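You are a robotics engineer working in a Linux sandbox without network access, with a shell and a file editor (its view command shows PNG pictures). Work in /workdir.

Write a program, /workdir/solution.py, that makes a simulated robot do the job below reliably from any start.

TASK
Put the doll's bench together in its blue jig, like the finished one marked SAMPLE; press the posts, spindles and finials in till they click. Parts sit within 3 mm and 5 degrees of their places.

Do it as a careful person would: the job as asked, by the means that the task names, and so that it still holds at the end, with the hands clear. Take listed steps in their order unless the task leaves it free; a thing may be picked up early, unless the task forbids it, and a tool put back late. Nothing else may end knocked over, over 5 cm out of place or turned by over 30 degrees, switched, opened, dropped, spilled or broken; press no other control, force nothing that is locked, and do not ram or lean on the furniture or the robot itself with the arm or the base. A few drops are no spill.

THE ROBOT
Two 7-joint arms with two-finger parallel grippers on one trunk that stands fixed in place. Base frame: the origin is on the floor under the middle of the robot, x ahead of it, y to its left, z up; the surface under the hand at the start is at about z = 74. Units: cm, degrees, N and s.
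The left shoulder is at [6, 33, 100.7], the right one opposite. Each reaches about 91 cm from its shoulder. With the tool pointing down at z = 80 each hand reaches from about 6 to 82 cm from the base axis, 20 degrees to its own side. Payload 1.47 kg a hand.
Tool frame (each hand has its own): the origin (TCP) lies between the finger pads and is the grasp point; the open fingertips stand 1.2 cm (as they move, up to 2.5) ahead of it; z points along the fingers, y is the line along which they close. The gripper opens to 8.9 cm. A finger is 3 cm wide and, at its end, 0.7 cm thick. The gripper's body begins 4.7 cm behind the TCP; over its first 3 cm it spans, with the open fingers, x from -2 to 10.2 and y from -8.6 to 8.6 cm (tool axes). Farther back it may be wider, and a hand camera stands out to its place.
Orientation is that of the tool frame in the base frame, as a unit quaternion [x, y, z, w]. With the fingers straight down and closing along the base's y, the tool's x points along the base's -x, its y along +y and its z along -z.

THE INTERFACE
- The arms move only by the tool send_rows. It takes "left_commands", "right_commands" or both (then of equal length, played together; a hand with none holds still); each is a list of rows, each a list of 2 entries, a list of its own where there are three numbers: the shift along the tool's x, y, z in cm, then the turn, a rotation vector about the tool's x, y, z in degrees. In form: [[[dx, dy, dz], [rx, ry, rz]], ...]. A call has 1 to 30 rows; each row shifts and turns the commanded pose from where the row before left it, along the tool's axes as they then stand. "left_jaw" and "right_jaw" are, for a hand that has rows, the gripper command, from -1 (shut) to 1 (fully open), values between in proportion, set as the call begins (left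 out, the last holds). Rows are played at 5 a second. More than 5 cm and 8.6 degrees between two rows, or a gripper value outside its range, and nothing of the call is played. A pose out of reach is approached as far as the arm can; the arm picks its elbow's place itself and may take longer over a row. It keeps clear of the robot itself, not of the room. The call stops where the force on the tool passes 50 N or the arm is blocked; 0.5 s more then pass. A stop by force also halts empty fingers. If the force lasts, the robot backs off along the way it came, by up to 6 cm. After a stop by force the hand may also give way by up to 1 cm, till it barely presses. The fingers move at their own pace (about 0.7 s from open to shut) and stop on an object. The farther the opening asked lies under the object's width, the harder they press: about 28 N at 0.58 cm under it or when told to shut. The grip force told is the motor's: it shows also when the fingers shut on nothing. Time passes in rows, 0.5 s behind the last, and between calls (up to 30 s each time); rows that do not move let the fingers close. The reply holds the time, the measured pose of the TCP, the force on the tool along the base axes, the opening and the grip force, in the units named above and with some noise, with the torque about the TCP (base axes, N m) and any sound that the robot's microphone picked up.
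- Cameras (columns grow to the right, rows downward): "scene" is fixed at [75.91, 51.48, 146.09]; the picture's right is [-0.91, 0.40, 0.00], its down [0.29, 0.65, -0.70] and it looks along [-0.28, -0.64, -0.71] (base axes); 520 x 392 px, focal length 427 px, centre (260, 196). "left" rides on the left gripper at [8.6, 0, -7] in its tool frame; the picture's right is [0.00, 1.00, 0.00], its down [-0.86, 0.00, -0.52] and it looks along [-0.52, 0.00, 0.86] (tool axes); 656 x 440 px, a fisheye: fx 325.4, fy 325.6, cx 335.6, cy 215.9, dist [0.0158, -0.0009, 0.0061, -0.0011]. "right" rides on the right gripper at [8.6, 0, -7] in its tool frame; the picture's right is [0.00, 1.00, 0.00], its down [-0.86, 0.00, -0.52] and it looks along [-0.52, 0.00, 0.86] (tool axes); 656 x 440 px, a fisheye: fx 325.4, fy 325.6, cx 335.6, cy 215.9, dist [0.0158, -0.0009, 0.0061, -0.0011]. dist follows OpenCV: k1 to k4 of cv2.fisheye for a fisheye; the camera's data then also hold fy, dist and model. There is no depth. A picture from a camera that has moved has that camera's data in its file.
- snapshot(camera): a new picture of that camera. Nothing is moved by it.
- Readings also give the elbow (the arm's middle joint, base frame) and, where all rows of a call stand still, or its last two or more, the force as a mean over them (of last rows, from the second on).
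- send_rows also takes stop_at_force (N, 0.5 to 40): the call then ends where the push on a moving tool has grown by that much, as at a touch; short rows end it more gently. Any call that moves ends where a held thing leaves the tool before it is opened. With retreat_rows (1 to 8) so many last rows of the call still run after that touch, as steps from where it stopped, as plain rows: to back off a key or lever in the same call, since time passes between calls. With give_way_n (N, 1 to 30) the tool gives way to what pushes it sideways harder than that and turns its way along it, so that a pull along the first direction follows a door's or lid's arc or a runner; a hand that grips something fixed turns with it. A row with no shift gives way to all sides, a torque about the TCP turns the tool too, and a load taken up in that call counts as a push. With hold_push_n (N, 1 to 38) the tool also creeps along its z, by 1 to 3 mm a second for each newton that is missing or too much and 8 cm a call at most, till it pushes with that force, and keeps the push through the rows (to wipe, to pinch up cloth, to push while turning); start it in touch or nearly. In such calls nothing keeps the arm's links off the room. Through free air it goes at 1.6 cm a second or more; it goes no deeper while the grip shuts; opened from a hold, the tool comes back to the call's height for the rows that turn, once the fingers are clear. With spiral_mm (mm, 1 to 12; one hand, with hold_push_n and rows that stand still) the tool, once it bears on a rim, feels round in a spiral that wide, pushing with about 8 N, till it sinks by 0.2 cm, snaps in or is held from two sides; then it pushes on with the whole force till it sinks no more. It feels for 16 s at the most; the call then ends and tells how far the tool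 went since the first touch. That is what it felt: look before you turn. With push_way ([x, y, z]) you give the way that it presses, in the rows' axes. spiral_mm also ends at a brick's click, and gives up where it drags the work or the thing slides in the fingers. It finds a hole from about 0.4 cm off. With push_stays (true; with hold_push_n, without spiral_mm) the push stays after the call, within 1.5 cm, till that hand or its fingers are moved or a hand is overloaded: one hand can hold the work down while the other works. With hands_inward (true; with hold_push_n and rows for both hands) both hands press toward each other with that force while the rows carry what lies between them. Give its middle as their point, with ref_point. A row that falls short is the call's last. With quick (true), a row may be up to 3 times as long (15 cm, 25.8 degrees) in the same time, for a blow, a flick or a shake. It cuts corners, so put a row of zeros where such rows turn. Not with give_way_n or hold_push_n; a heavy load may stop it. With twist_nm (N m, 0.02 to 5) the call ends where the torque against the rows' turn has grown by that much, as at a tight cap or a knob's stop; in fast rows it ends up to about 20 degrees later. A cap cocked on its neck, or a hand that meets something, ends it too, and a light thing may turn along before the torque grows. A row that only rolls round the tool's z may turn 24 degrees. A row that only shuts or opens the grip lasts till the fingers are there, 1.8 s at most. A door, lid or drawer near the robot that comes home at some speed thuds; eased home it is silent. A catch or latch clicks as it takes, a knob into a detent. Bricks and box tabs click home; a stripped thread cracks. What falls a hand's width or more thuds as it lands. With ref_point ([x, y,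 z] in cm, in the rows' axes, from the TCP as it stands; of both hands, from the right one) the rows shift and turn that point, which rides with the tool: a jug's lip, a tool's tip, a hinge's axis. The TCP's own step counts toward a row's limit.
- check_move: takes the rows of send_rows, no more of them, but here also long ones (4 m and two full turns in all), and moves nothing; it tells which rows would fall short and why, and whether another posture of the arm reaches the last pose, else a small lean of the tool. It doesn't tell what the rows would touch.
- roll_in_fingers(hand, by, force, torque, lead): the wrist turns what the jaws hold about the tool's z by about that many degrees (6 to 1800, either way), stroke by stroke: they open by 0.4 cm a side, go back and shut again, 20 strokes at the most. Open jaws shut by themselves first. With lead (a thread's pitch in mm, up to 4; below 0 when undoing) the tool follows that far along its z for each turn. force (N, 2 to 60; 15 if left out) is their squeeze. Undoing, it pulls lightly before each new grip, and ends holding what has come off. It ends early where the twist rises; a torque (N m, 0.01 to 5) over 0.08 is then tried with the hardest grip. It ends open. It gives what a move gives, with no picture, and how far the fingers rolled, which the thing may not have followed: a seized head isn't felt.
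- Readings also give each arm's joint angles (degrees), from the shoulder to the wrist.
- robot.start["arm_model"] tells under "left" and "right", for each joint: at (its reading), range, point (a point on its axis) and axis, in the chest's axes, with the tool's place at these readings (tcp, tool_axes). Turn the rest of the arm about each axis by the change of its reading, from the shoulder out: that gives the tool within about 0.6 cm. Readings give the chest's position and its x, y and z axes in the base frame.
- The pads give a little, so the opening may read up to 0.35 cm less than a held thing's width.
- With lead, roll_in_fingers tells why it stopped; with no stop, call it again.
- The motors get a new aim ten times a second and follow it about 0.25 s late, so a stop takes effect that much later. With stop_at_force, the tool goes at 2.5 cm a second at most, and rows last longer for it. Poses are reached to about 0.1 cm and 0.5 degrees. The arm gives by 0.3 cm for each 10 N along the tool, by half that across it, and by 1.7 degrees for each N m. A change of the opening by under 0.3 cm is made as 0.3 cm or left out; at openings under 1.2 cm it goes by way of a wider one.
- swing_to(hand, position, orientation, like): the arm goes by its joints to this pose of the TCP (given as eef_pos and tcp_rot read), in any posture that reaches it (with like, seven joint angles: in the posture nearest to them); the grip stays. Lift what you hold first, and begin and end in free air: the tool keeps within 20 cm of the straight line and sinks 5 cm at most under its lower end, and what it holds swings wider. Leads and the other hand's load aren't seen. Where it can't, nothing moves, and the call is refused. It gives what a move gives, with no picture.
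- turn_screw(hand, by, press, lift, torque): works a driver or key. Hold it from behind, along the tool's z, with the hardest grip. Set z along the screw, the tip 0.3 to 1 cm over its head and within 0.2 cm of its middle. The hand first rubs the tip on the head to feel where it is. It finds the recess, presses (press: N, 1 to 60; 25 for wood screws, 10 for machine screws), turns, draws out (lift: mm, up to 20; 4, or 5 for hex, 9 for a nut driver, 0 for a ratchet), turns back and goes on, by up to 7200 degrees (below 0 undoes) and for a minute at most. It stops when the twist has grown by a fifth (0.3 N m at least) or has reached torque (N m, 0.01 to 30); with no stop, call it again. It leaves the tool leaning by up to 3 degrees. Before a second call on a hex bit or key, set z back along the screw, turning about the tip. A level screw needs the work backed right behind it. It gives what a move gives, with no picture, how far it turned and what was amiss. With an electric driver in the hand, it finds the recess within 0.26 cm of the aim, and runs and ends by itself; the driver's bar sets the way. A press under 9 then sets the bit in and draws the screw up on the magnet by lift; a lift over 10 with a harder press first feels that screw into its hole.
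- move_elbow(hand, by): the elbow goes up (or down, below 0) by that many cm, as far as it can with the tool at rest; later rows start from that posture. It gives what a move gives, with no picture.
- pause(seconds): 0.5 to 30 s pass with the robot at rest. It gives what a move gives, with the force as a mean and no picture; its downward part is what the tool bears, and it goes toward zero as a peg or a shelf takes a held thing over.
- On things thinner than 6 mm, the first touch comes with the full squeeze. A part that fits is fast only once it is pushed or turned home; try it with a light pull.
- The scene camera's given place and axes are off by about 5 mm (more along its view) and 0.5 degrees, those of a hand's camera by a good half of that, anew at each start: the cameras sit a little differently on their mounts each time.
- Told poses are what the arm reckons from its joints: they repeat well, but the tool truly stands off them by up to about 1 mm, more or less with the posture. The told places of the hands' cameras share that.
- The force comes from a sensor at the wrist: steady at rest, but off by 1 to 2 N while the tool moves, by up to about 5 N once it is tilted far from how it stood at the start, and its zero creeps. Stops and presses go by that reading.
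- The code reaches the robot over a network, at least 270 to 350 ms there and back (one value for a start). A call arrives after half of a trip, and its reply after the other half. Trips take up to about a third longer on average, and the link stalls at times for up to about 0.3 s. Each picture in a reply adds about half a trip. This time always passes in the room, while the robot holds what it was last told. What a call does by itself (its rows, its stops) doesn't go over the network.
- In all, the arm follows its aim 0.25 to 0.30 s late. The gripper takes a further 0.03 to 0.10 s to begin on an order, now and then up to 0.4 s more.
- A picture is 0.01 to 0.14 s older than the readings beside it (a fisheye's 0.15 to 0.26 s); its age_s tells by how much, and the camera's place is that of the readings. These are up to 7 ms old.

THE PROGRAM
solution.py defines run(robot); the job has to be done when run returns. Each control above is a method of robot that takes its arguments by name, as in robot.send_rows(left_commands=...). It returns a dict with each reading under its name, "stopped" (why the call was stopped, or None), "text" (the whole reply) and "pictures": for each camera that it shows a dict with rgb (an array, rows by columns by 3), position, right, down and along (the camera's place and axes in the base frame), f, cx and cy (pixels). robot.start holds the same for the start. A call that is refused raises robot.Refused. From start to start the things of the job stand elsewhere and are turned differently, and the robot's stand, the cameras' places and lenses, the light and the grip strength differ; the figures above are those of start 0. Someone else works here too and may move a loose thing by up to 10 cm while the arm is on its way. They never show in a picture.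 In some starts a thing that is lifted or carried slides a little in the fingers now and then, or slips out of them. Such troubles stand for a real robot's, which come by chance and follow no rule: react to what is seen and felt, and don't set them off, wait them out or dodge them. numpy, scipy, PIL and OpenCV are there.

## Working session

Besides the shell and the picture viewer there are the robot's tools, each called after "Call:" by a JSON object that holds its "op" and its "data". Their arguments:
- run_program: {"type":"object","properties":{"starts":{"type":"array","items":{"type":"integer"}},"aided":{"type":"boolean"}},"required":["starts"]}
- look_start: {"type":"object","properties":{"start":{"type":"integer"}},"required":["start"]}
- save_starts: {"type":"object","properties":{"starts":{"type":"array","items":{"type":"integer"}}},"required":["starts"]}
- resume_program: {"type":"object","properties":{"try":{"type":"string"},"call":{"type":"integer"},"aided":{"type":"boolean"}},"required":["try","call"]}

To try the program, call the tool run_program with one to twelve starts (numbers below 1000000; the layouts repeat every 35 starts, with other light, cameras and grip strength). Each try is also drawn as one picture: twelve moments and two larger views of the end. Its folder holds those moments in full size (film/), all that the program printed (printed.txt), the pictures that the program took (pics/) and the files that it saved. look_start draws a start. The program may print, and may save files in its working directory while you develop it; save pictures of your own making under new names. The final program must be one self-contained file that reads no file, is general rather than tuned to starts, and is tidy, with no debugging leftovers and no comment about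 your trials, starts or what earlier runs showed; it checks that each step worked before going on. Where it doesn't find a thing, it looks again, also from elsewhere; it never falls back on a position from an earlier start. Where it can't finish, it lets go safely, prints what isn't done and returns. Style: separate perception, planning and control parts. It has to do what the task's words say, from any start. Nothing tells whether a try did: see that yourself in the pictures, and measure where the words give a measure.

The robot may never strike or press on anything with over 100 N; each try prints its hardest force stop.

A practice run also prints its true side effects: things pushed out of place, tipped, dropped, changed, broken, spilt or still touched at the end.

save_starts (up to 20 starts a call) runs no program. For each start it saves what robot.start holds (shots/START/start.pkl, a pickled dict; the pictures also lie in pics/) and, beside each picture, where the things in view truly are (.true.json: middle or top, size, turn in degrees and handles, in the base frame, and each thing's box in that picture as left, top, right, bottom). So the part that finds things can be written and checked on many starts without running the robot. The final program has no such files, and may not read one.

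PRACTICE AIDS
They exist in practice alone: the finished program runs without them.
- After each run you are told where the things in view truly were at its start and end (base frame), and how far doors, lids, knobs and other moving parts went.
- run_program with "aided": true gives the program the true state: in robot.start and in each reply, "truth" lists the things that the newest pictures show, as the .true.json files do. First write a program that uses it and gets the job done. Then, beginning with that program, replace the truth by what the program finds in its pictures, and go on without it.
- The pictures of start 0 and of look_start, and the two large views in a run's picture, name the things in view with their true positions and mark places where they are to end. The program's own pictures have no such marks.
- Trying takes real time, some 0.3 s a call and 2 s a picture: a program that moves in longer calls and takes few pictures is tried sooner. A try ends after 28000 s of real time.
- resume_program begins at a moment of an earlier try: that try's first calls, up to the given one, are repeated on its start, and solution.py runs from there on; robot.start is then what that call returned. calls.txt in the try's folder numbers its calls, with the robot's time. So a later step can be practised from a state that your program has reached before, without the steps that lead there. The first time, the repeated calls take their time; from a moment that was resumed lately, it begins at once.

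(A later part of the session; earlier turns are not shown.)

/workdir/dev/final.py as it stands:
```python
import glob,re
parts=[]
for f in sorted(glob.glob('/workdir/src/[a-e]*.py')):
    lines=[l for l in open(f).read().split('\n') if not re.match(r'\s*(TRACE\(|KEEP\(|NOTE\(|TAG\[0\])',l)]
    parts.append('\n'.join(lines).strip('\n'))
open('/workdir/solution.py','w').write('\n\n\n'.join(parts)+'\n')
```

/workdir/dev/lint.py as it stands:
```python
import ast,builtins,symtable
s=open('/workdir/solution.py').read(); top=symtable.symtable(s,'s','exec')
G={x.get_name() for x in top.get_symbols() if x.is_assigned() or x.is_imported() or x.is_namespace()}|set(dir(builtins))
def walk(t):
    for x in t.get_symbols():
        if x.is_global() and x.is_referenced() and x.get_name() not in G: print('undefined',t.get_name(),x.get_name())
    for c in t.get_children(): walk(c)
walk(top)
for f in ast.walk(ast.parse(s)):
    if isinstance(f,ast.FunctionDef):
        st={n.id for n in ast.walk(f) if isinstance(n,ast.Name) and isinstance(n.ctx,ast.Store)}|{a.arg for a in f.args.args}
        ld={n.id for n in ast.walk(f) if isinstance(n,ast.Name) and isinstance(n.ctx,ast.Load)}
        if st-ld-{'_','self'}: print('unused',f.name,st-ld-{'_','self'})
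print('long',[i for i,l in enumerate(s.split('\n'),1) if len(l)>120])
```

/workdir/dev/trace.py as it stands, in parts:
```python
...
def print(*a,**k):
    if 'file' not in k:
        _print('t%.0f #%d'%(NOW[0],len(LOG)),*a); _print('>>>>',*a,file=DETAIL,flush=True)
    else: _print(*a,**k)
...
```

```bash
cd /workdir && python3 dev/final.py && python3 dev/lint.py; wc -l solution.py; grep -nE 'TRACE|KEEP|NOTE|TAG|truth|open\(|pickle|RESUME' solution.py; grep -n 'print(' solution.py; sed -n 1,32p solution.py; echo ...; grep -nE '#' solution.py | grep -v '====' | sed -E 's/^([0-9]+):[^#]*#/\1 #/' | cut -c1-130
```

```text
long []
2584 solution.py
1315:STAGES = {
1323:SPOTS = [spot for spots in STAGES.values() for spot in spots]
1540:    def assembly(self, shapes=(JIG, *STAGES), without=None):
1546:        return [spot for spot in STAGES[shape] if spot not in self.placed]
1569:        earlier = list(STAGES)[:list(STAGES).index(shape)]
2214:        others = scene.assembly(set(STAGES) - set(spot.base), spot).solids(level)
2517:        shape = next((shape for shape in STAGES if scene.open_spots(shape)), None)
2562:                print(f"Setback: {setback}")
2573:                print(f"Setback: {setback}")
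2576:        print("Not done: " + ", ".join(undone) if undone else "The bench is put together.")
"""Assembles the doll's bench in its jig: legs, seat, posts, spindles, crest rail, finials.

The file has five parts: geometry, perception, planning, control and the job itself.
Lengths are in cm, angles in degrees, and poses are 4 x 4 matrices in the base frame.
"""
from collections import Counter
from dataclasses import dataclass, field, replace
from functools import lru_cache
from itertools import product
from typing import NamedTuple

import cv2
import numpy as np
from scipy.linalg import block_diag
from scipy.ndimage import grey_dilation, label, maximum_filter1d
from scipy.optimize import linear_sum_assignment, linprog
from scipy.spatial.transform import Rotation

# ======================================================================================
# Geometry
# ======================================================================================

X, Y, Z = np.eye(3)


def norm(v):
    return np.sqrt(np.einsum("...i,...i", v, v))


def largest(v):
    """The largest of the three components."""
    return np.maximum(np.maximum(v[..., 0], v[..., 1]), v[..., 2])
...
20 # Geometry
150 # Perception: pictures and shapes
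153 # kinds of edges
155 # Materials: least and most warmth (red over blue), and least and most pinkness (both over green),
156 # counted from the tint of the mat.
176 # its true place, in its told frame
187 # how far the arm stood off its told place
188 # by how much (cm, degrees) a fit may correct that
233 # only wood is that bright
331 # (up, out) along each piece of the profile
401 # Perception: fitting shapes to pictures
404 # pixels between the colours read across an edge
425 # along which they count
426 # in the shape's frame
427 # share of the edges in view that the pictures bear out
428 # number of edge points in view
487 # pale wood outshines the table
541 # The unknowns, in units of their spreads: six for each guess, each view and the mount, and
542 # one for each guess by which blur makes its outline seem wider or narrower.
602 # Perception: finding the things on the table
607 # middles and half sizes
609 # the part of the table that is searched
610 # till the sample is found
611 # over the mat: on it, on the table, on other things
621 # what is explained, and how high it is
736 # the sample, beginning with its board, and the racks
937 # Planning: the arms' reach, their room and their routes
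940 # from the TCP back to the wrist, and across to joint 6
941 # longest usable span from shoulder to joint 6
943 # kept free round joint 6, wherever the arm puts its elbow
944 # in the tool frame
945 # right, down, along
946 # angle from the tool's z at which the camera sees best
948 # beyond this angle of joint 7 the arm throws its elbow
964 # tool poses at which something has just gone wrong
1270 # Planning: where the parts go, and how to hold them
1273 # height from which a hand comes down on a part
1274 # height over its hole at which a part arrives
1275 # where parts change hands
1276 # how deep a peg has to be in its hole before it is let go
1277 # Where a lying part is pushed and where it then pivots, in lengths from its middle: free, and with its far end blocked.
1287 # the shapes by which the place is told
1327 # the tool's pose in the part's frame
1328 # where the fingers meet the part
1329 # with which they come and go
1434 # the point of the part that is pushed
1436 # shift and turn of the part, as for the function of that name
1438 # whether the fingers bear on its top instead
1512 # Planning: choosing the next move
1515 # the cost from which a pickup is only just possible
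1524 # None if the part is only to be moved
1533 # the jig's frame
1538 # counted as placed, but yet to be looked at
1660 # the mat grips a part better than fingers do
1722 # it shows best on the mat
1808 # Control
1812 # told of a row that falls short, which may end the call
1827 # how it is to lie, should it be put down
1828 # None if it is only being moved
1844 # the other hand
1850 # the commanded pose, from which the next row counts
1901 # so that small errors don't add up
2050 # The job: looking
2053 # on each hand's own side
2054 # tilts and distances
2055 # before they have been seen
2065 # whether the free hand stands where it sees the other's work
2270 # The job: building
2274 # in all
2275 # for one part or stage
2288 # tries at taking a part since the last one that was taken
2289 # for each stage, the tries at moving parts before they are hemmed in
2464 # let go, or slipped out right over the spot
```

```bash
cd /workdir && cp solution.py bak/final_3.py
```

```text
(no output)
```

Call:
{"op": "run_program", "data": {"starts": [300,301,302,303,304,305]}}

```text
start 300: the program ran to its end; ended at 1447 s after 600 calls; force stops 0; side effects: none; picture: runs/047_start300/film.png
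truly, at the start (base frame, cm): blue leg jig middle [67.5, 12.0, 76.7], turned -90.0 degrees; doll bench leg middle [60.0, 44.2, 79.4], turned -90.0 degrees; doll bench leg middle [60.0, 39.8, 79.4], turned -90.0 degrees; doll bench leg middle [60.0, 35.4, 79.4], turned -90.0 degrees; doll bench leg middle [60.0, 31.0, 79.4], turned -90.0 degrees; doll bench seat middle [52.9, 5.9, 75.8], turned 101.0 degrees; crest rail middle [83.9, -2.8, 76.3], turned -120.0 degrees; pale back spindle middle [73.0, -5.5, 79.6], turned -90.0 degrees; pale back spindle middle [73.0, -9.9, 79.6], turned -90.0 degrees; pale back spindle middle [73.0, -14.3, 79.6], turned -90.0 degrees; pale back spindle middle [73.0, -18.7, 79.6], turned -90.0 degrees; pale back spindle middle [73.0, -23.1, 79.6], turned -90.0 degrees; thick back post middle [73.0, 41.0, 79.6], turned -90.0 degrees; thick back post middle [73.0, 35.0, 79.6], turned -90.0 degrees; acorn finial middle [53.2, -23.0, 75.7], turned -98.0 degrees; acorn finial middle [71.2, -29.5, 75.7], turned -79.0 degrees
truly, at the end (base frame, cm): blue leg jig middle [67.5, 12.0, 76.7], turned -90.0 degrees; doll bench leg middle [69.3, 20.0, 79.8], turned -75.0 degrees; doll bench leg middle [65.7, 20.0, 79.8], turned -75.0 degrees; doll bench seat middle [67.5, 12.0, 84.0], turned -90.0 degrees; crest rail middle [69.4, 12.0, 93.1], turned -90.0 degrees; pale back spindle middle [69.4, 18.6, 88.2], turned -46.0 degrees; pale back spindle middle [69.4, 15.3, 88.2], turned -29.0 degrees; pale back spindle middle [69.4, 8.7, 88.2], turned 44.0 degrees; pale back spindle middle [69.4, 12.0, 88.2], turned -104.0 degrees; pale back spindle middle [69.4, 5.4, 88.2], turned 45.0 degrees; thick back post middle [69.4, 22.0, 88.2], turned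 -105.0 degrees; thick back post middle [69.4, 2.0, 88.2], turned 16.0 degrees; acorn finial middle [69.4, 2.0, 95.1], turned -151.0 degrees; acorn finial middle [69.4, 22.0, 95.1], turned 164.0 degrees
The bench is put together.

start 301: the program ran to its end; ended at 1314 s after 557 calls; force stops 0; side effects: none; picture: runs/047_start301/film.png
truly, at the start (base frame, cm): blue leg jig middle [62.5, -8.0, 76.7], turned -90.0 degrees; doll bench leg middle [55.0, 24.2, 79.4], turned -90.0 degrees; doll bench leg middle [55.0, 19.8, 79.4], turned -90.0 degrees; doll bench leg middle [55.0, 15.4, 79.4], turned -90.0 degrees; doll bench leg middle [55.0, 11.0, 79.4], turned -90.0 degrees; doll bench seat middle [45.3, -19.4, 75.5], turned 109.0 degrees; crest rail middle [80.2, 6.7, 76.3], turned 116.0 degrees; pale back spindle middle [68.0, -25.5, 79.6], turned -90.0 degrees; pale back spindle middle [68.0, -29.9, 79.6], turned -90.0 degrees; pale back spindle middle [68.0, -34.3, 79.6], turned -90.0 degrees; pale back spindle middle [68.0, -38.7, 79.6], turned -90.0 degrees; pale back spindle middle [68.0, -43.1, 79.6], turned -90.0 degrees; thick back post middle [68.0, 21.0, 79.6], turned -90.0 degrees; thick back post middle [68.0, 15.0, 79.6], turned -90.0 degrees; acorn finial middle [78.4, -8.0, 75.7], turned 69.0 degrees; acorn finial middle [63.5, -28.3, 75.7], turned 156.0 degrees
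truly, at the end (base frame, cm): blue leg jig middle [62.5, -8.0, 76.7], turned -90.0 degrees; doll bench leg middle [64.3, -16.0, 79.8], turned -76.0 degrees; doll bench leg middle [60.7, -16.0, 79.8], turned 105.0 degrees; doll bench seat middle [62.5, -8.0, 84.0], turned -90.0 degrees; crest rail middle [64.5, -8.0, 93.1], turned 90.0 degrees; pale back spindle middle [64.4, -8.0, 88.2], turned -76.0 degrees; pale back spindle middle [64.5, -1.4, 88.2], turned -134.0 degrees; pale back spindle middle [64.4, -14.6, 88.2], turned -91.0 degrees; pale back spindle middle [64.4, -4.7, 88.2], turned 135.0 degrees; pale back spindle middle [64.4, -11.3, 88.2], turned 134.0 degrees; thick back post middle [64.5, 2.0, 88.2], turned -90.0 degrees; thick back post middle [64.4, -18.0, 88.2], turned -30.0 degrees; acorn finial middle [64.5, 2.0, 95.1], turned 151.0 degrees; acorn finial middle [64.4, -18.0, 95.1], turned 166.0 degrees
The bench is put together.

start 302: the program ran to its end; ended at 1390 s after 569 calls; force stops 0; side effects: none; picture: runs/047_start302/film.png
truly, at the start (base frame, cm): blue leg jig middle [69.3, 11.2, 76.7], turned 90.0 degrees; doll bench leg middle [60.0, 39.2, 79.4], turned -90.0 degrees; doll bench leg middle [60.0, 34.8, 79.4], turned -90.0 degrees; doll bench leg middle [60.0, 30.4, 79.4], turned -90.0 degrees; doll bench leg middle [60.0, 26.0, 79.4], turned -90.0 degrees; doll bench seat middle [48.8, 3.9, 75.5], turned 134.0 degrees; crest rail middle [79.1, -3.0, 76.3], turned -78.0 degrees; pale back spindle middle [73.0, -10.5, 79.6], turned -90.0 degrees; pale back spindle middle [73.0, -14.9, 79.6], turned -90.0 degrees; pale back spindle middle [73.0, -19.3, 79.6], turned -90.0 degrees; pale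 back spindle middle [73.0, -23.7, 79.6], turned -90.0 degrees; pale back spindle middle [73.0, -28.1, 79.6], turned -90.0 degrees; thick back post middle [73.0, 36.0, 79.6], turned -90.0 degrees; thick back post middle [73.0, 30.0, 79.6], turned -90.0 degrees; acorn finial middle [75.2, -32.3, 75.7], turned 0.0 degrees; acorn finial middle [85.1, -7.8, 75.7], turned 173.0 degrees
truly, at the end (base frame, cm): blue leg jig middle [69.3, 11.2, 76.7], turned 90.0 degrees; doll bench seat middle [69.4, 11.2, 84.0], turned -90.0 degrees; crest rail middle [71.2, 11.2, 93.1], turned -90.0 degrees; pale back spindle middle [71.3, 11.2, 88.2], turned -180.0 degrees; pale back spindle middle [71.3, 7.9, 88.2], turned -120.0 degrees; pale back spindle middle [71.3, 17.8, 88.2], turned -105.0 degrees; pale back spindle middle [71.2, 4.6, 88.2], turned -91.0 degrees; thick back post middle [71.3, 21.2, 88.2], turned -75.0 degrees; thick back post middle [71.2, 1.2, 88.2], turned 0.0 degrees; acorn finial middle [71.2, 1.2, 95.1], turned 149.0 degrees; acorn finial middle [71.2, 21.2, 95.1], turned 131.0 degrees
The bench is put together.

start 303: the program ran to its end; ended at 1393 s after 580 calls; force stops 0; side effects: none; picture: runs/047_start303/film.png
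truly, at the start (base frame, cm): blue leg jig middle [67.5, 7.0, 76.7], turned -90.0 degrees; doll bench leg middle [60.0, 39.2, 79.4], turned -90.0 degrees; doll bench leg middle [60.0, 34.8, 79.4], turned -90.0 degrees; doll bench leg middle [60.0, 30.4, 79.4], turned -90.0 degrees; doll bench leg middle [60.0, 26.0, 79.4], turned -90.0 degrees; doll bench seat middle [52.6, 3.3, 75.8], turned 64.0 degrees; crest rail middle [84.7, 7.2, 76.3], turned -91.0 degrees; pale back spindle middle [73.0, -10.5, 79.6], turned -90.0 degrees; pale back spindle middle [73.0, -14.9, 79.6], turned -90.0 degrees; pale back spindle middle [73.0, -19.3, 79.6], turned -90.0 degrees; pale back spindle middle [73.0, -23.7, 79.6], turned -90.0 degrees; pale back spindle middle [73.0, -28.1, 79.6], turned -90.0 degrees; thick back post middle [73.0, 36.0, 79.6], turned -90.0 degrees; thick back post middle [73.0, 30.0, 79.6], turned -90.0 degrees; acorn finial middle [64.5, -7.9, 75.7], turned -68.0 degrees; acorn finial middle [67.4, -31.1, 75.7], turned 95.0 degrees
truly, at the end (base frame, cm): blue leg jig middle [67.5, 7.0, 76.7], turned -90.0 degrees; doll bench leg middle [69.3, 15.0, 79.8], turned -59.0 degrees; doll bench leg middle [69.3, -1.0, 79.8], turned 166.0 degrees; doll bench seat middle [67.5, 7.0, 84.0], turned -90.0 degrees; crest rail middle [69.4, 7.0, 93.1], turned 90.0 degrees; pale back spindle middle [69.4, 10.3, 88.2], turned -105.0 degrees; pale back spindle middle [69.4, 0.4, 88.2], turned 31.0 degrees; pale back spindle middle [69.4, 7.0, 88.2], turned -105.0 degrees; pale back spindle middle [69.4, 13.6, 88.2], turned -104.0 degrees; pale back spindle middle [69.4, 3.7, 88.2], turned -89.0 degrees; thick back post middle [69.4, 17.0, 88.2], turned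 -105.0 degrees; thick back post middle [69.4, -3.0, 88.2], turned 1.0 degrees; acorn finial middle [69.4, 17.0, 95.1], turned 168.0 degrees; acorn finial middle [69.4, -3.0, 95.1], turned -149.0 degrees
The bench is put together.

start 304: the program ran to its end; ended at 1360 s after 578 calls; force stops 0; side effects: none; picture: runs/047_start304/film.png
truly, at the start (base frame, cm): blue leg jig middle [65.5, 11.7, 76.7], turned -102.0 degrees; doll bench leg middle [55.0, 39.2, 79.4], turned -90.0 degrees; doll bench leg middle [55.0, 34.8, 79.4], turned -90.0 degrees; doll bench leg middle [55.0, 30.4, 79.4], turned -90.0 degrees; doll bench leg middle [55.0, 26.0, 79.4], turned -90.0 degrees; doll bench seat middle [43.2, -1.8, 75.5], turned -26.0 degrees; crest rail middle [78.6, 8.0, 76.3], turned 93.0 degrees; pale back spindle middle [68.0, -10.5, 79.6], turned -90.0 degrees; pale back spindle middle [68.0, -14.9, 79.6], turned -90.0 degrees; pale back spindle middle [68.0, -19.3, 79.6], turned -90.0 degrees; pale back spindle middle [68.0, -23.7, 79.6], turned -90.0 degrees; pale back spindle middle [68.0, -28.1, 79.6], turned -90.0 degrees; thick back post middle [68.0, 36.0, 79.6], turned -90.0 degrees; thick back post middle [68.0, 30.0, 79.6], turned -90.0 degrees; acorn finial middle [47.8, -14.0, 75.7], turned 123.0 degrees; acorn finial middle [51.5, -26.3, 75.7], turned 103.0 degrees
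truly, at the end (base frame, cm): blue leg jig middle [65.5, 11.7, 76.7], turned -102.0 degrees; doll bench seat middle [65.5, 11.7, 84.0], turned -102.0 degrees; crest rail middle [67.4, 11.3, 93.1], turned 78.0 degrees; pale back spindle middle [68.8, 17.8, 88.2], turned -43.0 degrees; pale back spindle middle [67.4, 11.3, 88.2], turned -57.0 degrees; pale back spindle middle [66.7, 8.1, 88.2], turned -132.0 degrees; pale back spindle middle [66.0, 4.9, 88.2], turned -117.0 degrees; thick back post middle [69.5, 21.1, 88.2], turned -73.0 degrees; thick back post middle [65.3, 1.5, 88.2], turned 48.0 degrees; acorn finial middle [69.5, 21.1, 95.1], turned 97.0 degrees; acorn finial middle [65.3, 1.5, 95.1], turned -149.0 degrees
The bench is put together.

start 305: the program ran to its end; ended at 1898 s after 820 calls; force stops 0; side effects: none; picture: runs/047_start305/film.png
truly, at the start (base frame, cm): blue leg jig middle [62.5, 2.0, 76.7], turned -90.0 degrees; doll bench leg middle [55.0, 34.2, 79.4], turned -90.0 degrees; doll bench leg middle [55.0, 29.8, 79.4], turned -90.0 degrees; doll bench leg middle [55.0, 25.4, 79.4], turned -90.0 degrees; doll bench leg middle [55.0, 21.0, 79.4], turned -90.0 degrees; doll bench seat middle [43.0, 11.2, 75.5], turned 124.0 degrees; crest rail middle [72.3, 18.0, 76.3], turned -179.0 degrees; pale back spindle middle [68.0, -15.5, 79.6], turned -90.0 degrees; pale back spindle middle [68.0, -19.9, 79.6], turned -90.0 degrees; pale back spindle middle [68.0, -24.3, 79.6], turned -90.0 degrees; pale back spindle middle [68.0, -28.7, 79.6], turned -90.0 degrees; pale back spindle middle [68.0, -33.1, 79.6], turned -90.0 degrees; thick back post middle [68.0, 31.0, 79.6], turned -90.0 degrees; thick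 back post middle [68.0, 25.0, 79.6], turned -90.0 degrees; acorn finial middle [49.1, -10.8, 75.7], turned -162.0 degrees; acorn finial middle [48.2, -19.6, 75.7], turned 7.0 degrees
truly, at the end (base frame, cm): blue leg jig middle [62.6, 2.2, 76.7], turned -90.0 degrees; doll bench leg middle [64.3, -5.8, 79.8], turned 119.0 degrees; doll bench leg middle [64.4, 10.2, 79.8], turned 15.0 degrees; doll bench seat middle [62.6, 2.2, 84.0], turned -90.0 degrees; crest rail middle [64.5, 2.2, 93.1], turned 90.0 degrees; pale back spindle middle [64.5, -4.4, 88.2], turned 103.0 degrees; pale back spindle middle [64.5, -1.1, 88.2], turned 104.0 degrees; pale back spindle middle [64.5, 5.5, 88.2], turned -135.0 degrees; pale back spindle middle [64.5, 2.2, 88.2], turned -17.0 degrees; pale back spindle middle [64.6, 8.8, 88.2], turned 54.0 degrees; thick back post middle [64.5, -7.8, 88.2], turned 30.0 degrees; thick back post middle [64.6, 12.2, 88.2], turned -121.0 degrees; acorn finial middle [64.6, 12.2, 95.1], turned 75.0 degrees; acorn finial middle [64.5, -7.8, 95.1], turned 146.0 degrees
Setback: the spindle slipped out of the fingers
The bench is put together.
```

```bash
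cd /workdir && cat > dev/last.py <<'EOF'
import sys,glob,cv2,numpy as np
rows=[]
for r in sys.argv[1:]:
    f=sorted(glob.glob('/workdir/runs/%s/pics/*.png'%r))[-2:]
    rows.append(np.hstack([cv2.resize(cv2.imread(x),(590,396)) for x in f])); print(f)
cv2.imwrite('/workdir/view/last.png',np.vstack(rows))
EOF
python3 dev/last.py 047_start302 047_start304
```

```text
['/workdir/runs/047_start302/pics/605_left.png', '/workdir/runs/047_start302/pics/606_right.png']
['/workdir/runs/047_start304/pics/614_left.png', '/workdir/runs/047_start304/pics/615_right.png']
```

View /workdir/view/last.png

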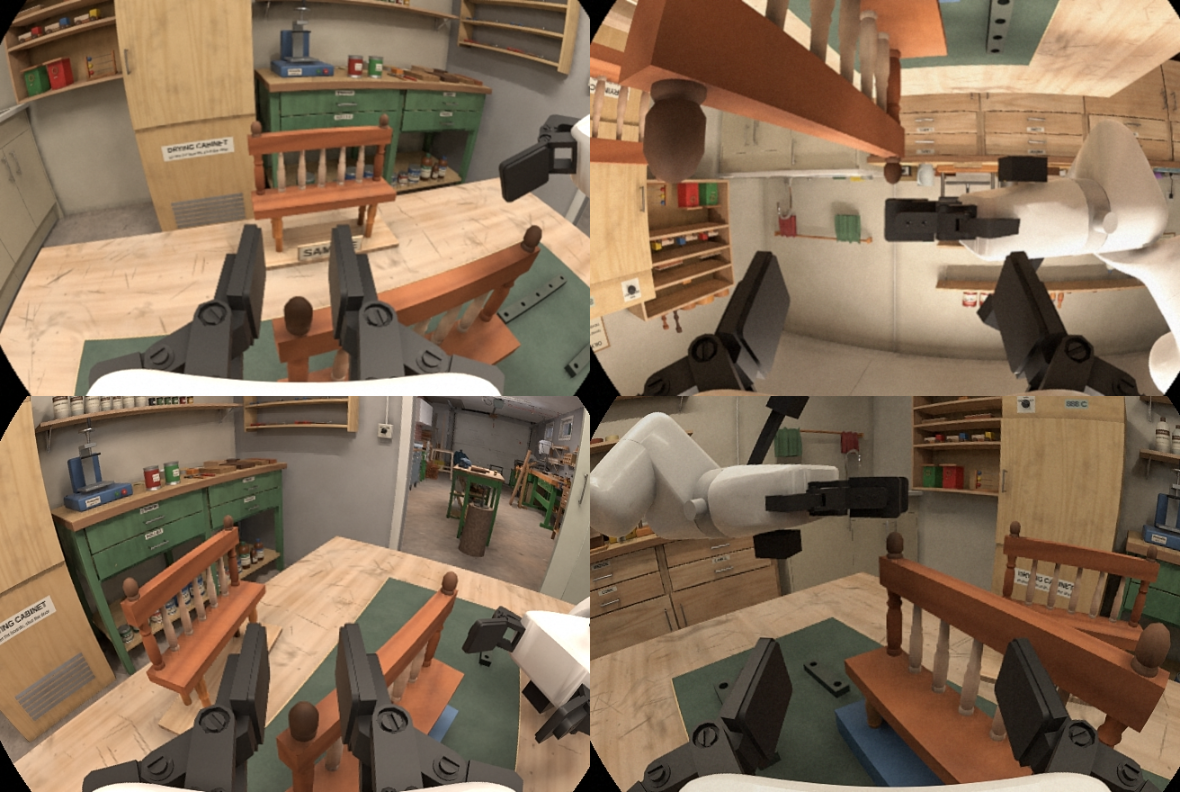

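Call:
{"op": "run_program", "data": {"starts": [306,307,308,309,310,311]}}

```text
start 306: the program ran to its end; ended at 1380 s after 575 calls; force stops 0; side effects: none; picture: runs/048_start306/film.png
truly, at the start (base frame, cm): blue leg jig middle [62.5, 2.0, 76.7], turned -90.0 degrees; doll bench leg middle [55.0, 34.2, 79.4], turned -90.0 degrees; doll bench leg middle [55.0, 29.8, 79.4], turned -90.0 degrees; doll bench leg middle [55.0, 25.4, 79.4], turned -90.0 degrees; doll bench leg middle [55.0, 21.0, 79.4], turned -90.0 degrees; doll bench seat middle [44.2, -11.9, 75.6], turned -17.0 degrees; crest rail middle [77.5, -2.8, 76.3], turned 94.0 degrees; pale back spindle middle [68.0, -15.5, 79.6], turned -90.0 degrees; pale back spindle middle [68.0, -19.9, 79.6], turned -90.0 degrees; pale back spindle middle [68.0, -24.3, 79.6], turned -90.0 degrees; pale back spindle middle [68.0, -28.7, 79.6], turned -90.0 degrees; pale back spindle middle [68.0, -33.1, 79.6], turned -90.0 degrees; thick back post middle [68.0, 31.0, 79.6], turned -90.0 degrees; thick back post middle [68.0, 25.0, 79.6], turned -90.0 degrees; acorn finial middle [45.9, -1.7, 74.7], turned 108.0 degrees; acorn finial middle [57.6, -36.5, 75.7], turned 89.0 degrees
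truly, at the end (base frame, cm): blue leg jig middle [62.5, 2.0, 76.7], turned -90.0 degrees; doll bench leg middle [64.3, -6.0, 79.8], turned 120.0 degrees; doll bench leg middle [64.3, 10.0, 79.8], turned -15.0 degrees; doll bench seat middle [62.5, 2.0, 84.0], turned -90.0 degrees; crest rail middle [64.5, 2.0, 93.1], turned -90.0 degrees; pale back spindle middle [64.4, 2.0, 88.2], turned -105.0 degrees; pale back spindle middle [64.5, 5.3, 88.2], turned -136.0 degrees; pale back spindle middle [64.4, -1.3, 88.2], turned 105.0 degrees; pale back spindle middle [64.5, 8.6, 88.2], turned -135.0 degrees; pale back spindle middle [64.4, -4.6, 88.2], turned 119.0 degrees; thick back post middle [64.5, 12.0, 88.2], turned -91.0 degrees; thick back post middle [64.4, -8.0, 88.2], turned -165.0 degrees; acorn finial middle [64.5, 12.0, 95.1], turned 30.0 degrees; acorn finial middle [64.5, -8.0, 95.1], turned -57.0 degrees
The bench is put together.

start 307: the program ran to its end; ended at 1467 s after 622 calls; force stops 0; side effects: none; picture: runs/048_start307/film.png
truly, at the start (base frame, cm): blue leg jig middle [62.5, 12.0, 76.7], turned -90.0 degrees; doll bench leg middle [55.0, 44.2, 79.4], turned -90.0 degrees; doll bench leg middle [55.0, 39.8, 79.4], turned -90.0 degrees; doll bench leg middle [55.0, 35.4, 79.4], turned -90.0 degrees; doll bench leg middle [55.0, 31.0, 79.4], turned -90.0 degrees; doll bench seat middle [44.0, -7.5, 74.8], turned -91.0 degrees; crest rail middle [77.2, -9.1, 76.3], turned 66.0 degrees; pale back spindle middle [68.0, -5.5, 79.6], turned -90.0 degrees; pale back spindle middle [68.0, -9.9, 79.6], turned -90.0 degrees; pale back spindle middle [68.0, -14.3, 79.6], turned -90.0 degrees; pale back spindle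 middle [68.0, -18.7, 79.6], turned -90.0 degrees; pale back spindle middle [68.0, -23.1, 79.6], turned -90.0 degrees; thick back post middle [68.0, 41.0, 79.6], turned -90.0 degrees; thick back post middle [68.0, 35.0, 79.6], turned -90.0 degrees; acorn finial middle [58.3, -9.1, 75.7], turned 8.0 degrees; acorn finial middle [64.4, -20.9, 75.7], turned -30.0 degrees
truly, at the end (base frame, cm): blue leg jig middle [62.5, 12.0, 76.7], turned -90.0 degrees; doll bench leg middle [64.3, 4.0, 79.8], turned 149.0 degrees; doll bench leg middle [64.3, 20.0, 79.8], turned -30.0 degrees; doll bench seat middle [62.5, 12.0, 84.0], turned -90.0 degrees; crest rail middle [64.5, 12.0, 93.1], turned 90.0 degrees; pale back spindle middle [64.5, 15.3, 88.2], turned -14.0 degrees; pale back spindle middle [64.5, 18.6, 88.2], turned -30.0 degrees; pale back spindle middle [64.4, 5.4, 88.2], turned -107.0 degrees; pale back spindle middle [64.4, 12.0, 88.2], turned 165.0 degrees; pale back spindle middle [64.4, 8.7, 88.2], turned -121.0 degrees; thick back post middle [64.4, 2.0, 88.2], turned -149.0 degrees; thick back post middle [64.5, 22.0, 88.2], turned -120.0 degrees; acorn finial middle [64.5, 22.0, 95.1], turned -170.0 degrees; acorn finial middle [64.4, 2.0, 95.1], turned -76.0 degrees
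The bench is put together.

start 308: the program ran to its end; ended at 2109 s after 852 calls; force stops 0; side effects: none; picture: runs/048_start308/film.png
truly, at the start (base frame, cm): blue leg jig middle [62.5, 7.0, 76.7], turned -90.0 degrees; doll bench leg middle [55.0, 39.2, 79.4], turned -90.0 degrees; doll bench leg middle [55.0, 34.8, 79.4], turned -90.0 degrees; doll bench leg middle [55.0, 30.4, 79.4], turned -90.0 degrees; doll bench leg middle [55.0, 26.0, 79.4], turned -90.0 degrees; doll bench seat middle [46.6, 5.6, 75.6], turned -91.0 degrees; crest rail middle [81.0, -14.6, 76.2], turned -65.0 degrees; pale back spindle middle [68.0, -10.5, 79.6], turned -90.0 degrees; pale back spindle middle [68.0, -14.9, 79.6], turned -90.0 degrees; pale back spindle middle [68.0, -19.3, 79.6], turned -90.0 degrees; pale back spindle middle [68.0, -23.7, 79.6], turned -90.0 degrees; pale back spindle middle [68.0, -28.1, 79.6], turned -90.0 degrees; thick back post middle [68.0, 36.0, 79.6], turned -90.0 degrees; thick back post middle [68.0, 30.0, 79.6], turned -90.0 degrees; acorn finial middle [53.4, -10.4, 75.7], turned -118.0 degrees; acorn finial middle [48.2, -8.2, 75.7], turned -170.0 degrees
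truly, at the end (base frame, cm): blue leg jig middle [70.8, 12.0, 76.7], turned -90.0 degrees; doll bench leg middle [69.0, 4.0, 79.8], turned -119.0 degrees; doll bench leg middle [72.6, 4.0, 79.8], turned 120.0 degrees; doll bench seat middle [70.8, 12.0, 84.0], turned -90.0 degrees; crest rail middle [72.7, 12.0, 93.1], turned -90.0 degrees; pale back spindle middle [72.7, 18.6, 88.2], turned 31.0 degrees; pale back spindle middle [72.7, 15.3, 88.2], turned -29.0 degrees; pale back spindle middle [72.7, 12.0, 88.2], turned -119.0 degrees; pale back spindle middle [72.7, 8.7, 88.2], turned 45.0 degrees; pale back spindle middle [72.8, 5.4, 88.2], turned -104.0 degrees; thick back post middle [72.6, 22.0, 88.2], turned -59.0 degrees; thick back post middle [72.8, 2.0, 88.2], turned 31.0 degrees; acorn finial middle [72.8, 2.0, 95.1], turned -151.0 degrees; acorn finial middle [72.6, 22.0, 95.1], turned 167.0 degrees
Setback: the right camera's views of the jig don't agree
Setback: the spindle is no longer where it was seen
Setback: the spindle is no longer where it was seen
Setback: the spindle is no longer where it was seen
Setback: the spindle is no longer where it was seen
The bench is put together.

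start 309: the program ran to its end; ended at 1298 s after 542 calls; force stops 0; side effects: none; picture: runs/048_start309/film.png
truly, at the start (base frame, cm): blue leg jig middle [62.5, 2.0, 76.7], turned -90.0 degrees; doll bench leg middle [55.0, 34.2, 79.4], turned -90.0 degrees; doll bench leg middle [55.0, 29.8, 79.4], turned -90.0 degrees; doll bench leg middle [55.0, 25.4, 79.4], turned -90.0 degrees; doll bench leg middle [55.0, 21.0, 79.4], turned -90.0 degrees; doll bench seat middle [52.6, -6.2, 75.8], turned -89.0 degrees; crest rail middle [76.1, 14.1, 76.3], turned -80.0 degrees; pale back spindle middle [68.0, -15.5, 79.6], turned -90.0 degrees; pale back spindle middle [68.0, -19.9, 79.6], turned -90.0 degrees; pale back spindle middle [68.0, -24.3, 79.6], turned -90.0 degrees; pale back spindle middle [68.0, -28.7, 79.6], turned -90.0 degrees; pale back spindle middle [68.0, -33.1, 79.6], turned -90.0 degrees; thick back post middle [68.0, 31.0, 79.6], turned -90.0 degrees; thick back post middle [68.0, 25.0, 79.6], turned -90.0 degrees; acorn finial middle [42.9, 8.9, 74.7], turned -174.0 degrees; acorn finial middle [74.5, -21.6, 75.7], turned 60.0 degrees
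truly, at the end (base frame, cm): blue leg jig middle [62.5, 2.0, 76.7], turned -90.0 degrees; doll bench leg middle [64.3, 10.0, 79.8], turned -15.0 degrees; doll bench leg middle [60.7, 10.0, 79.8], turned -58.0 degrees; doll bench leg middle [64.3, -6.0, 79.8], turned 165.0 degrees; doll bench seat middle [62.5, 2.0, 84.0], turned -90.0 degrees; crest rail middle [64.5, 2.0, 93.1], turned -90.0 degrees; pale back spindle middle [64.4, 2.0, 88.2], turned -105.0 degrees; pale back spindle middle [64.4, -4.6, 88.2], turned 104.0 degrees; pale back spindle middle [64.4, -1.3, 88.2], turned 105.0 degrees; pale back spindle middle [64.5, 8.6, 88.2], turned -136.0 degrees; pale back spindle middle [64.4, 5.3, 88.2], turned -120.0 degrees; thick back post middle [64.5, 12.0, 88.2], turned -90.0 degrees; thick back post middle [64.4, -8.0, 88.2], turned -166.0 degrees; acorn finial middle [64.5, 12.0, 95.1], turned 136.0 degrees; acorn finial middle [64.5, -8.0, 95.1], turned 146.0 degrees
The bench is put together.

start 310: the program ran to its end; ended at 1309 s after 546 calls; force stops 0; side effects: none; picture: runs/048_start310/film.png
truly, at the start (base frame, cm): blue leg jig middle [62.5, 2.0, 76.7], turned -90.0 degrees; doll bench leg middle [55.0, 34.2, 79.4], turned -90.0 degrees; doll bench leg middle [55.0, 29.8, 79.4], turned -90.0 degrees; doll bench leg middle [55.0, 25.4, 79.4], turned -90.0 degrees; doll bench leg middle [55.0, 21.0, 79.4], turned -90.0 degrees; doll bench seat middle [44.7, -6.5, 75.6], turned 161.0 degrees; crest rail middle [77.3, -1.7, 76.3], turned -114.0 degrees; pale back spindle middle [68.0, -15.5, 79.6], turned -90.0 degrees; pale back spindle middle [68.0, -19.9, 79.6], turned -90.0 degrees; pale back spindle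 middle [68.0, -24.3, 79.6], turned -90.0 degrees; pale back spindle middle [68.0, -28.7, 79.6], turned -90.0 degrees; pale back spindle middle [68.0, -33.1, 79.6], turned -90.0 degrees; thick back post middle [68.0, 31.0, 79.6], turned -90.0 degrees; thick back post middle [68.0, 25.0, 79.6], turned -90.0 degrees; acorn finial middle [49.7, 6.5, 75.7], turned -148.0 degrees; acorn finial middle [74.5, -33.7, 75.7], turned -109.0 degrees
truly, at the end (base frame, cm): blue leg jig middle [62.5, 2.0, 76.7], turned -90.0 degrees; doll bench leg middle [64.3, -6.0, 79.8], turned 75.0 degrees; doll bench leg middle [64.3, 10.0, 79.8], turned -30.0 degrees; doll bench seat middle [62.5, 2.0, 84.0], turned -90.0 degrees; crest rail middle [64.5, 2.0, 93.1], turned -90.0 degrees; pale back spindle middle [64.5, 5.3, 88.2], turned -135.0 degrees; pale back spindle middle [64.4, -1.3, 88.2], turned 104.0 degrees; pale back spindle middle [64.5, 8.6, 88.2], turned -135.0 degrees; pale back spindle middle [64.4, 2.0, 88.2], turned -104.0 degrees; pale back spindle middle [64.4, -4.6, 88.2], turned 120.0 degrees; thick back post middle [64.5, 12.0, 88.2], turned -90.0 degrees; thick back post middle [64.4, -8.0, 88.2], turned -165.0 degrees; acorn finial middle [64.5, 12.0, 95.1], turned -151.0 degrees; acorn finial middle [64.5, -8.0, 95.1], turned -149.0 degrees
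The bench is put together.

start 311: the program ran to its end; ended at 1430 s after 574 calls; force stops 0; side effects: none; picture: runs/048_start311/film.png
truly, at the start (base frame, cm): blue leg jig middle [62.5, 12.0, 76.7], turned -90.0 degrees; doll bench leg middle [55.0, 44.2, 79.4], turned -90.0 degrees; doll bench leg middle [55.0, 39.8, 79.4], turned -90.0 degrees; doll bench leg middle [55.0, 35.4, 79.4], turned -90.0 degrees; doll bench leg middle [55.0, 31.0, 79.4], turned -90.0 degrees; doll bench seat middle [49.3, 14.2, 75.8], turned -76.0 degrees; crest rail middle [80.0, 26.4, 76.3], turned -94.0 degrees; pale back spindle middle [68.0, -5.5, 79.6], turned -90.0 degrees; pale back spindle middle [68.0, -9.9, 79.6], turned -90.0 degrees; pale back spindle middle [68.0, -14.3, 79.6], turned -90.0 degrees; pale back spindle middle [68.0, -18.7, 79.6], turned -90.0 degrees; pale back spindle middle [68.0, -23.1, 79.6], turned -90.0 degrees; thick back post middle [68.0, 41.0, 79.6], turned -90.0 degrees; thick back post middle [68.0, 35.0, 79.6], turned -90.0 degrees; acorn finial middle [75.8, 14.9, 75.7], turned 59.0 degrees; acorn finial middle [49.2, -5.0, 75.7], turned 49.0 degrees
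truly, at the end (base frame, cm): blue leg jig middle [62.5, 12.0, 76.7], turned -90.0 degrees; doll bench leg middle [64.3, 20.0, 79.8], turned -30.0 degrees; doll bench leg middle [64.3, 4.0, 79.8], turned 150.0 degrees; doll bench seat middle [62.5, 12.0, 84.0], turned -90.0 degrees; crest rail middle [64.4, 12.0, 93.1], turned -90.0 degrees; pale back spindle middle [64.4, 18.6, 88.2], turned -47.0 degrees; pale back spindle middle [64.4, 15.3, 88.2], turned -30.0 degrees; pale back spindle middle [64.4, 5.4, 88.2], turned -104.0 degrees; pale back spindle middle [64.4, 8.7, 88.2], turned -135.0 degrees; pale back spindle middle [64.4, 12.0, 88.2], turned -134.0 degrees; thick back post middle [64.4, 22.0, 88.2], turned -121.0 degrees; thick back post middle [64.4, 2.0, 88.2], turned -150.0 degrees; acorn finial middle [64.4, 2.0, 95.1], turned -113.0 degrees; acorn finial middle [64.4, 22.0, 95.1], turned 166.0 degrees
The bench is put together.
```

```bash
cd /workdir && cmp solution.py bak/final_3.py && cmp solution.py runs/048_start311/solution.py && echo same && python3 - <<'EOF'
import glob,cv2,numpy as np
rows=[]
for r in ('047_start302','047_start304'):
    f=sorted(glob.glob('runs/%s/pics/*.png'%r)); n=len(f)
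    idx=np.linspace(0.27*n,0.9*n,12).astype(int)
    ims=[cv2.putText(cv2.resize(cv2.imread(f[i]),(394,264)),r[-3:]+' '+f[i].split('/')[-1],(5,18),0,0.55,(0,255,255),2) for i in idx]
    rows+=[np.hstack(ims[k:k+4]) for k in (0,4,8)]
cv2.imwrite('view/mid.png',np.vstack(rows))
EOF
```

```text
same
```

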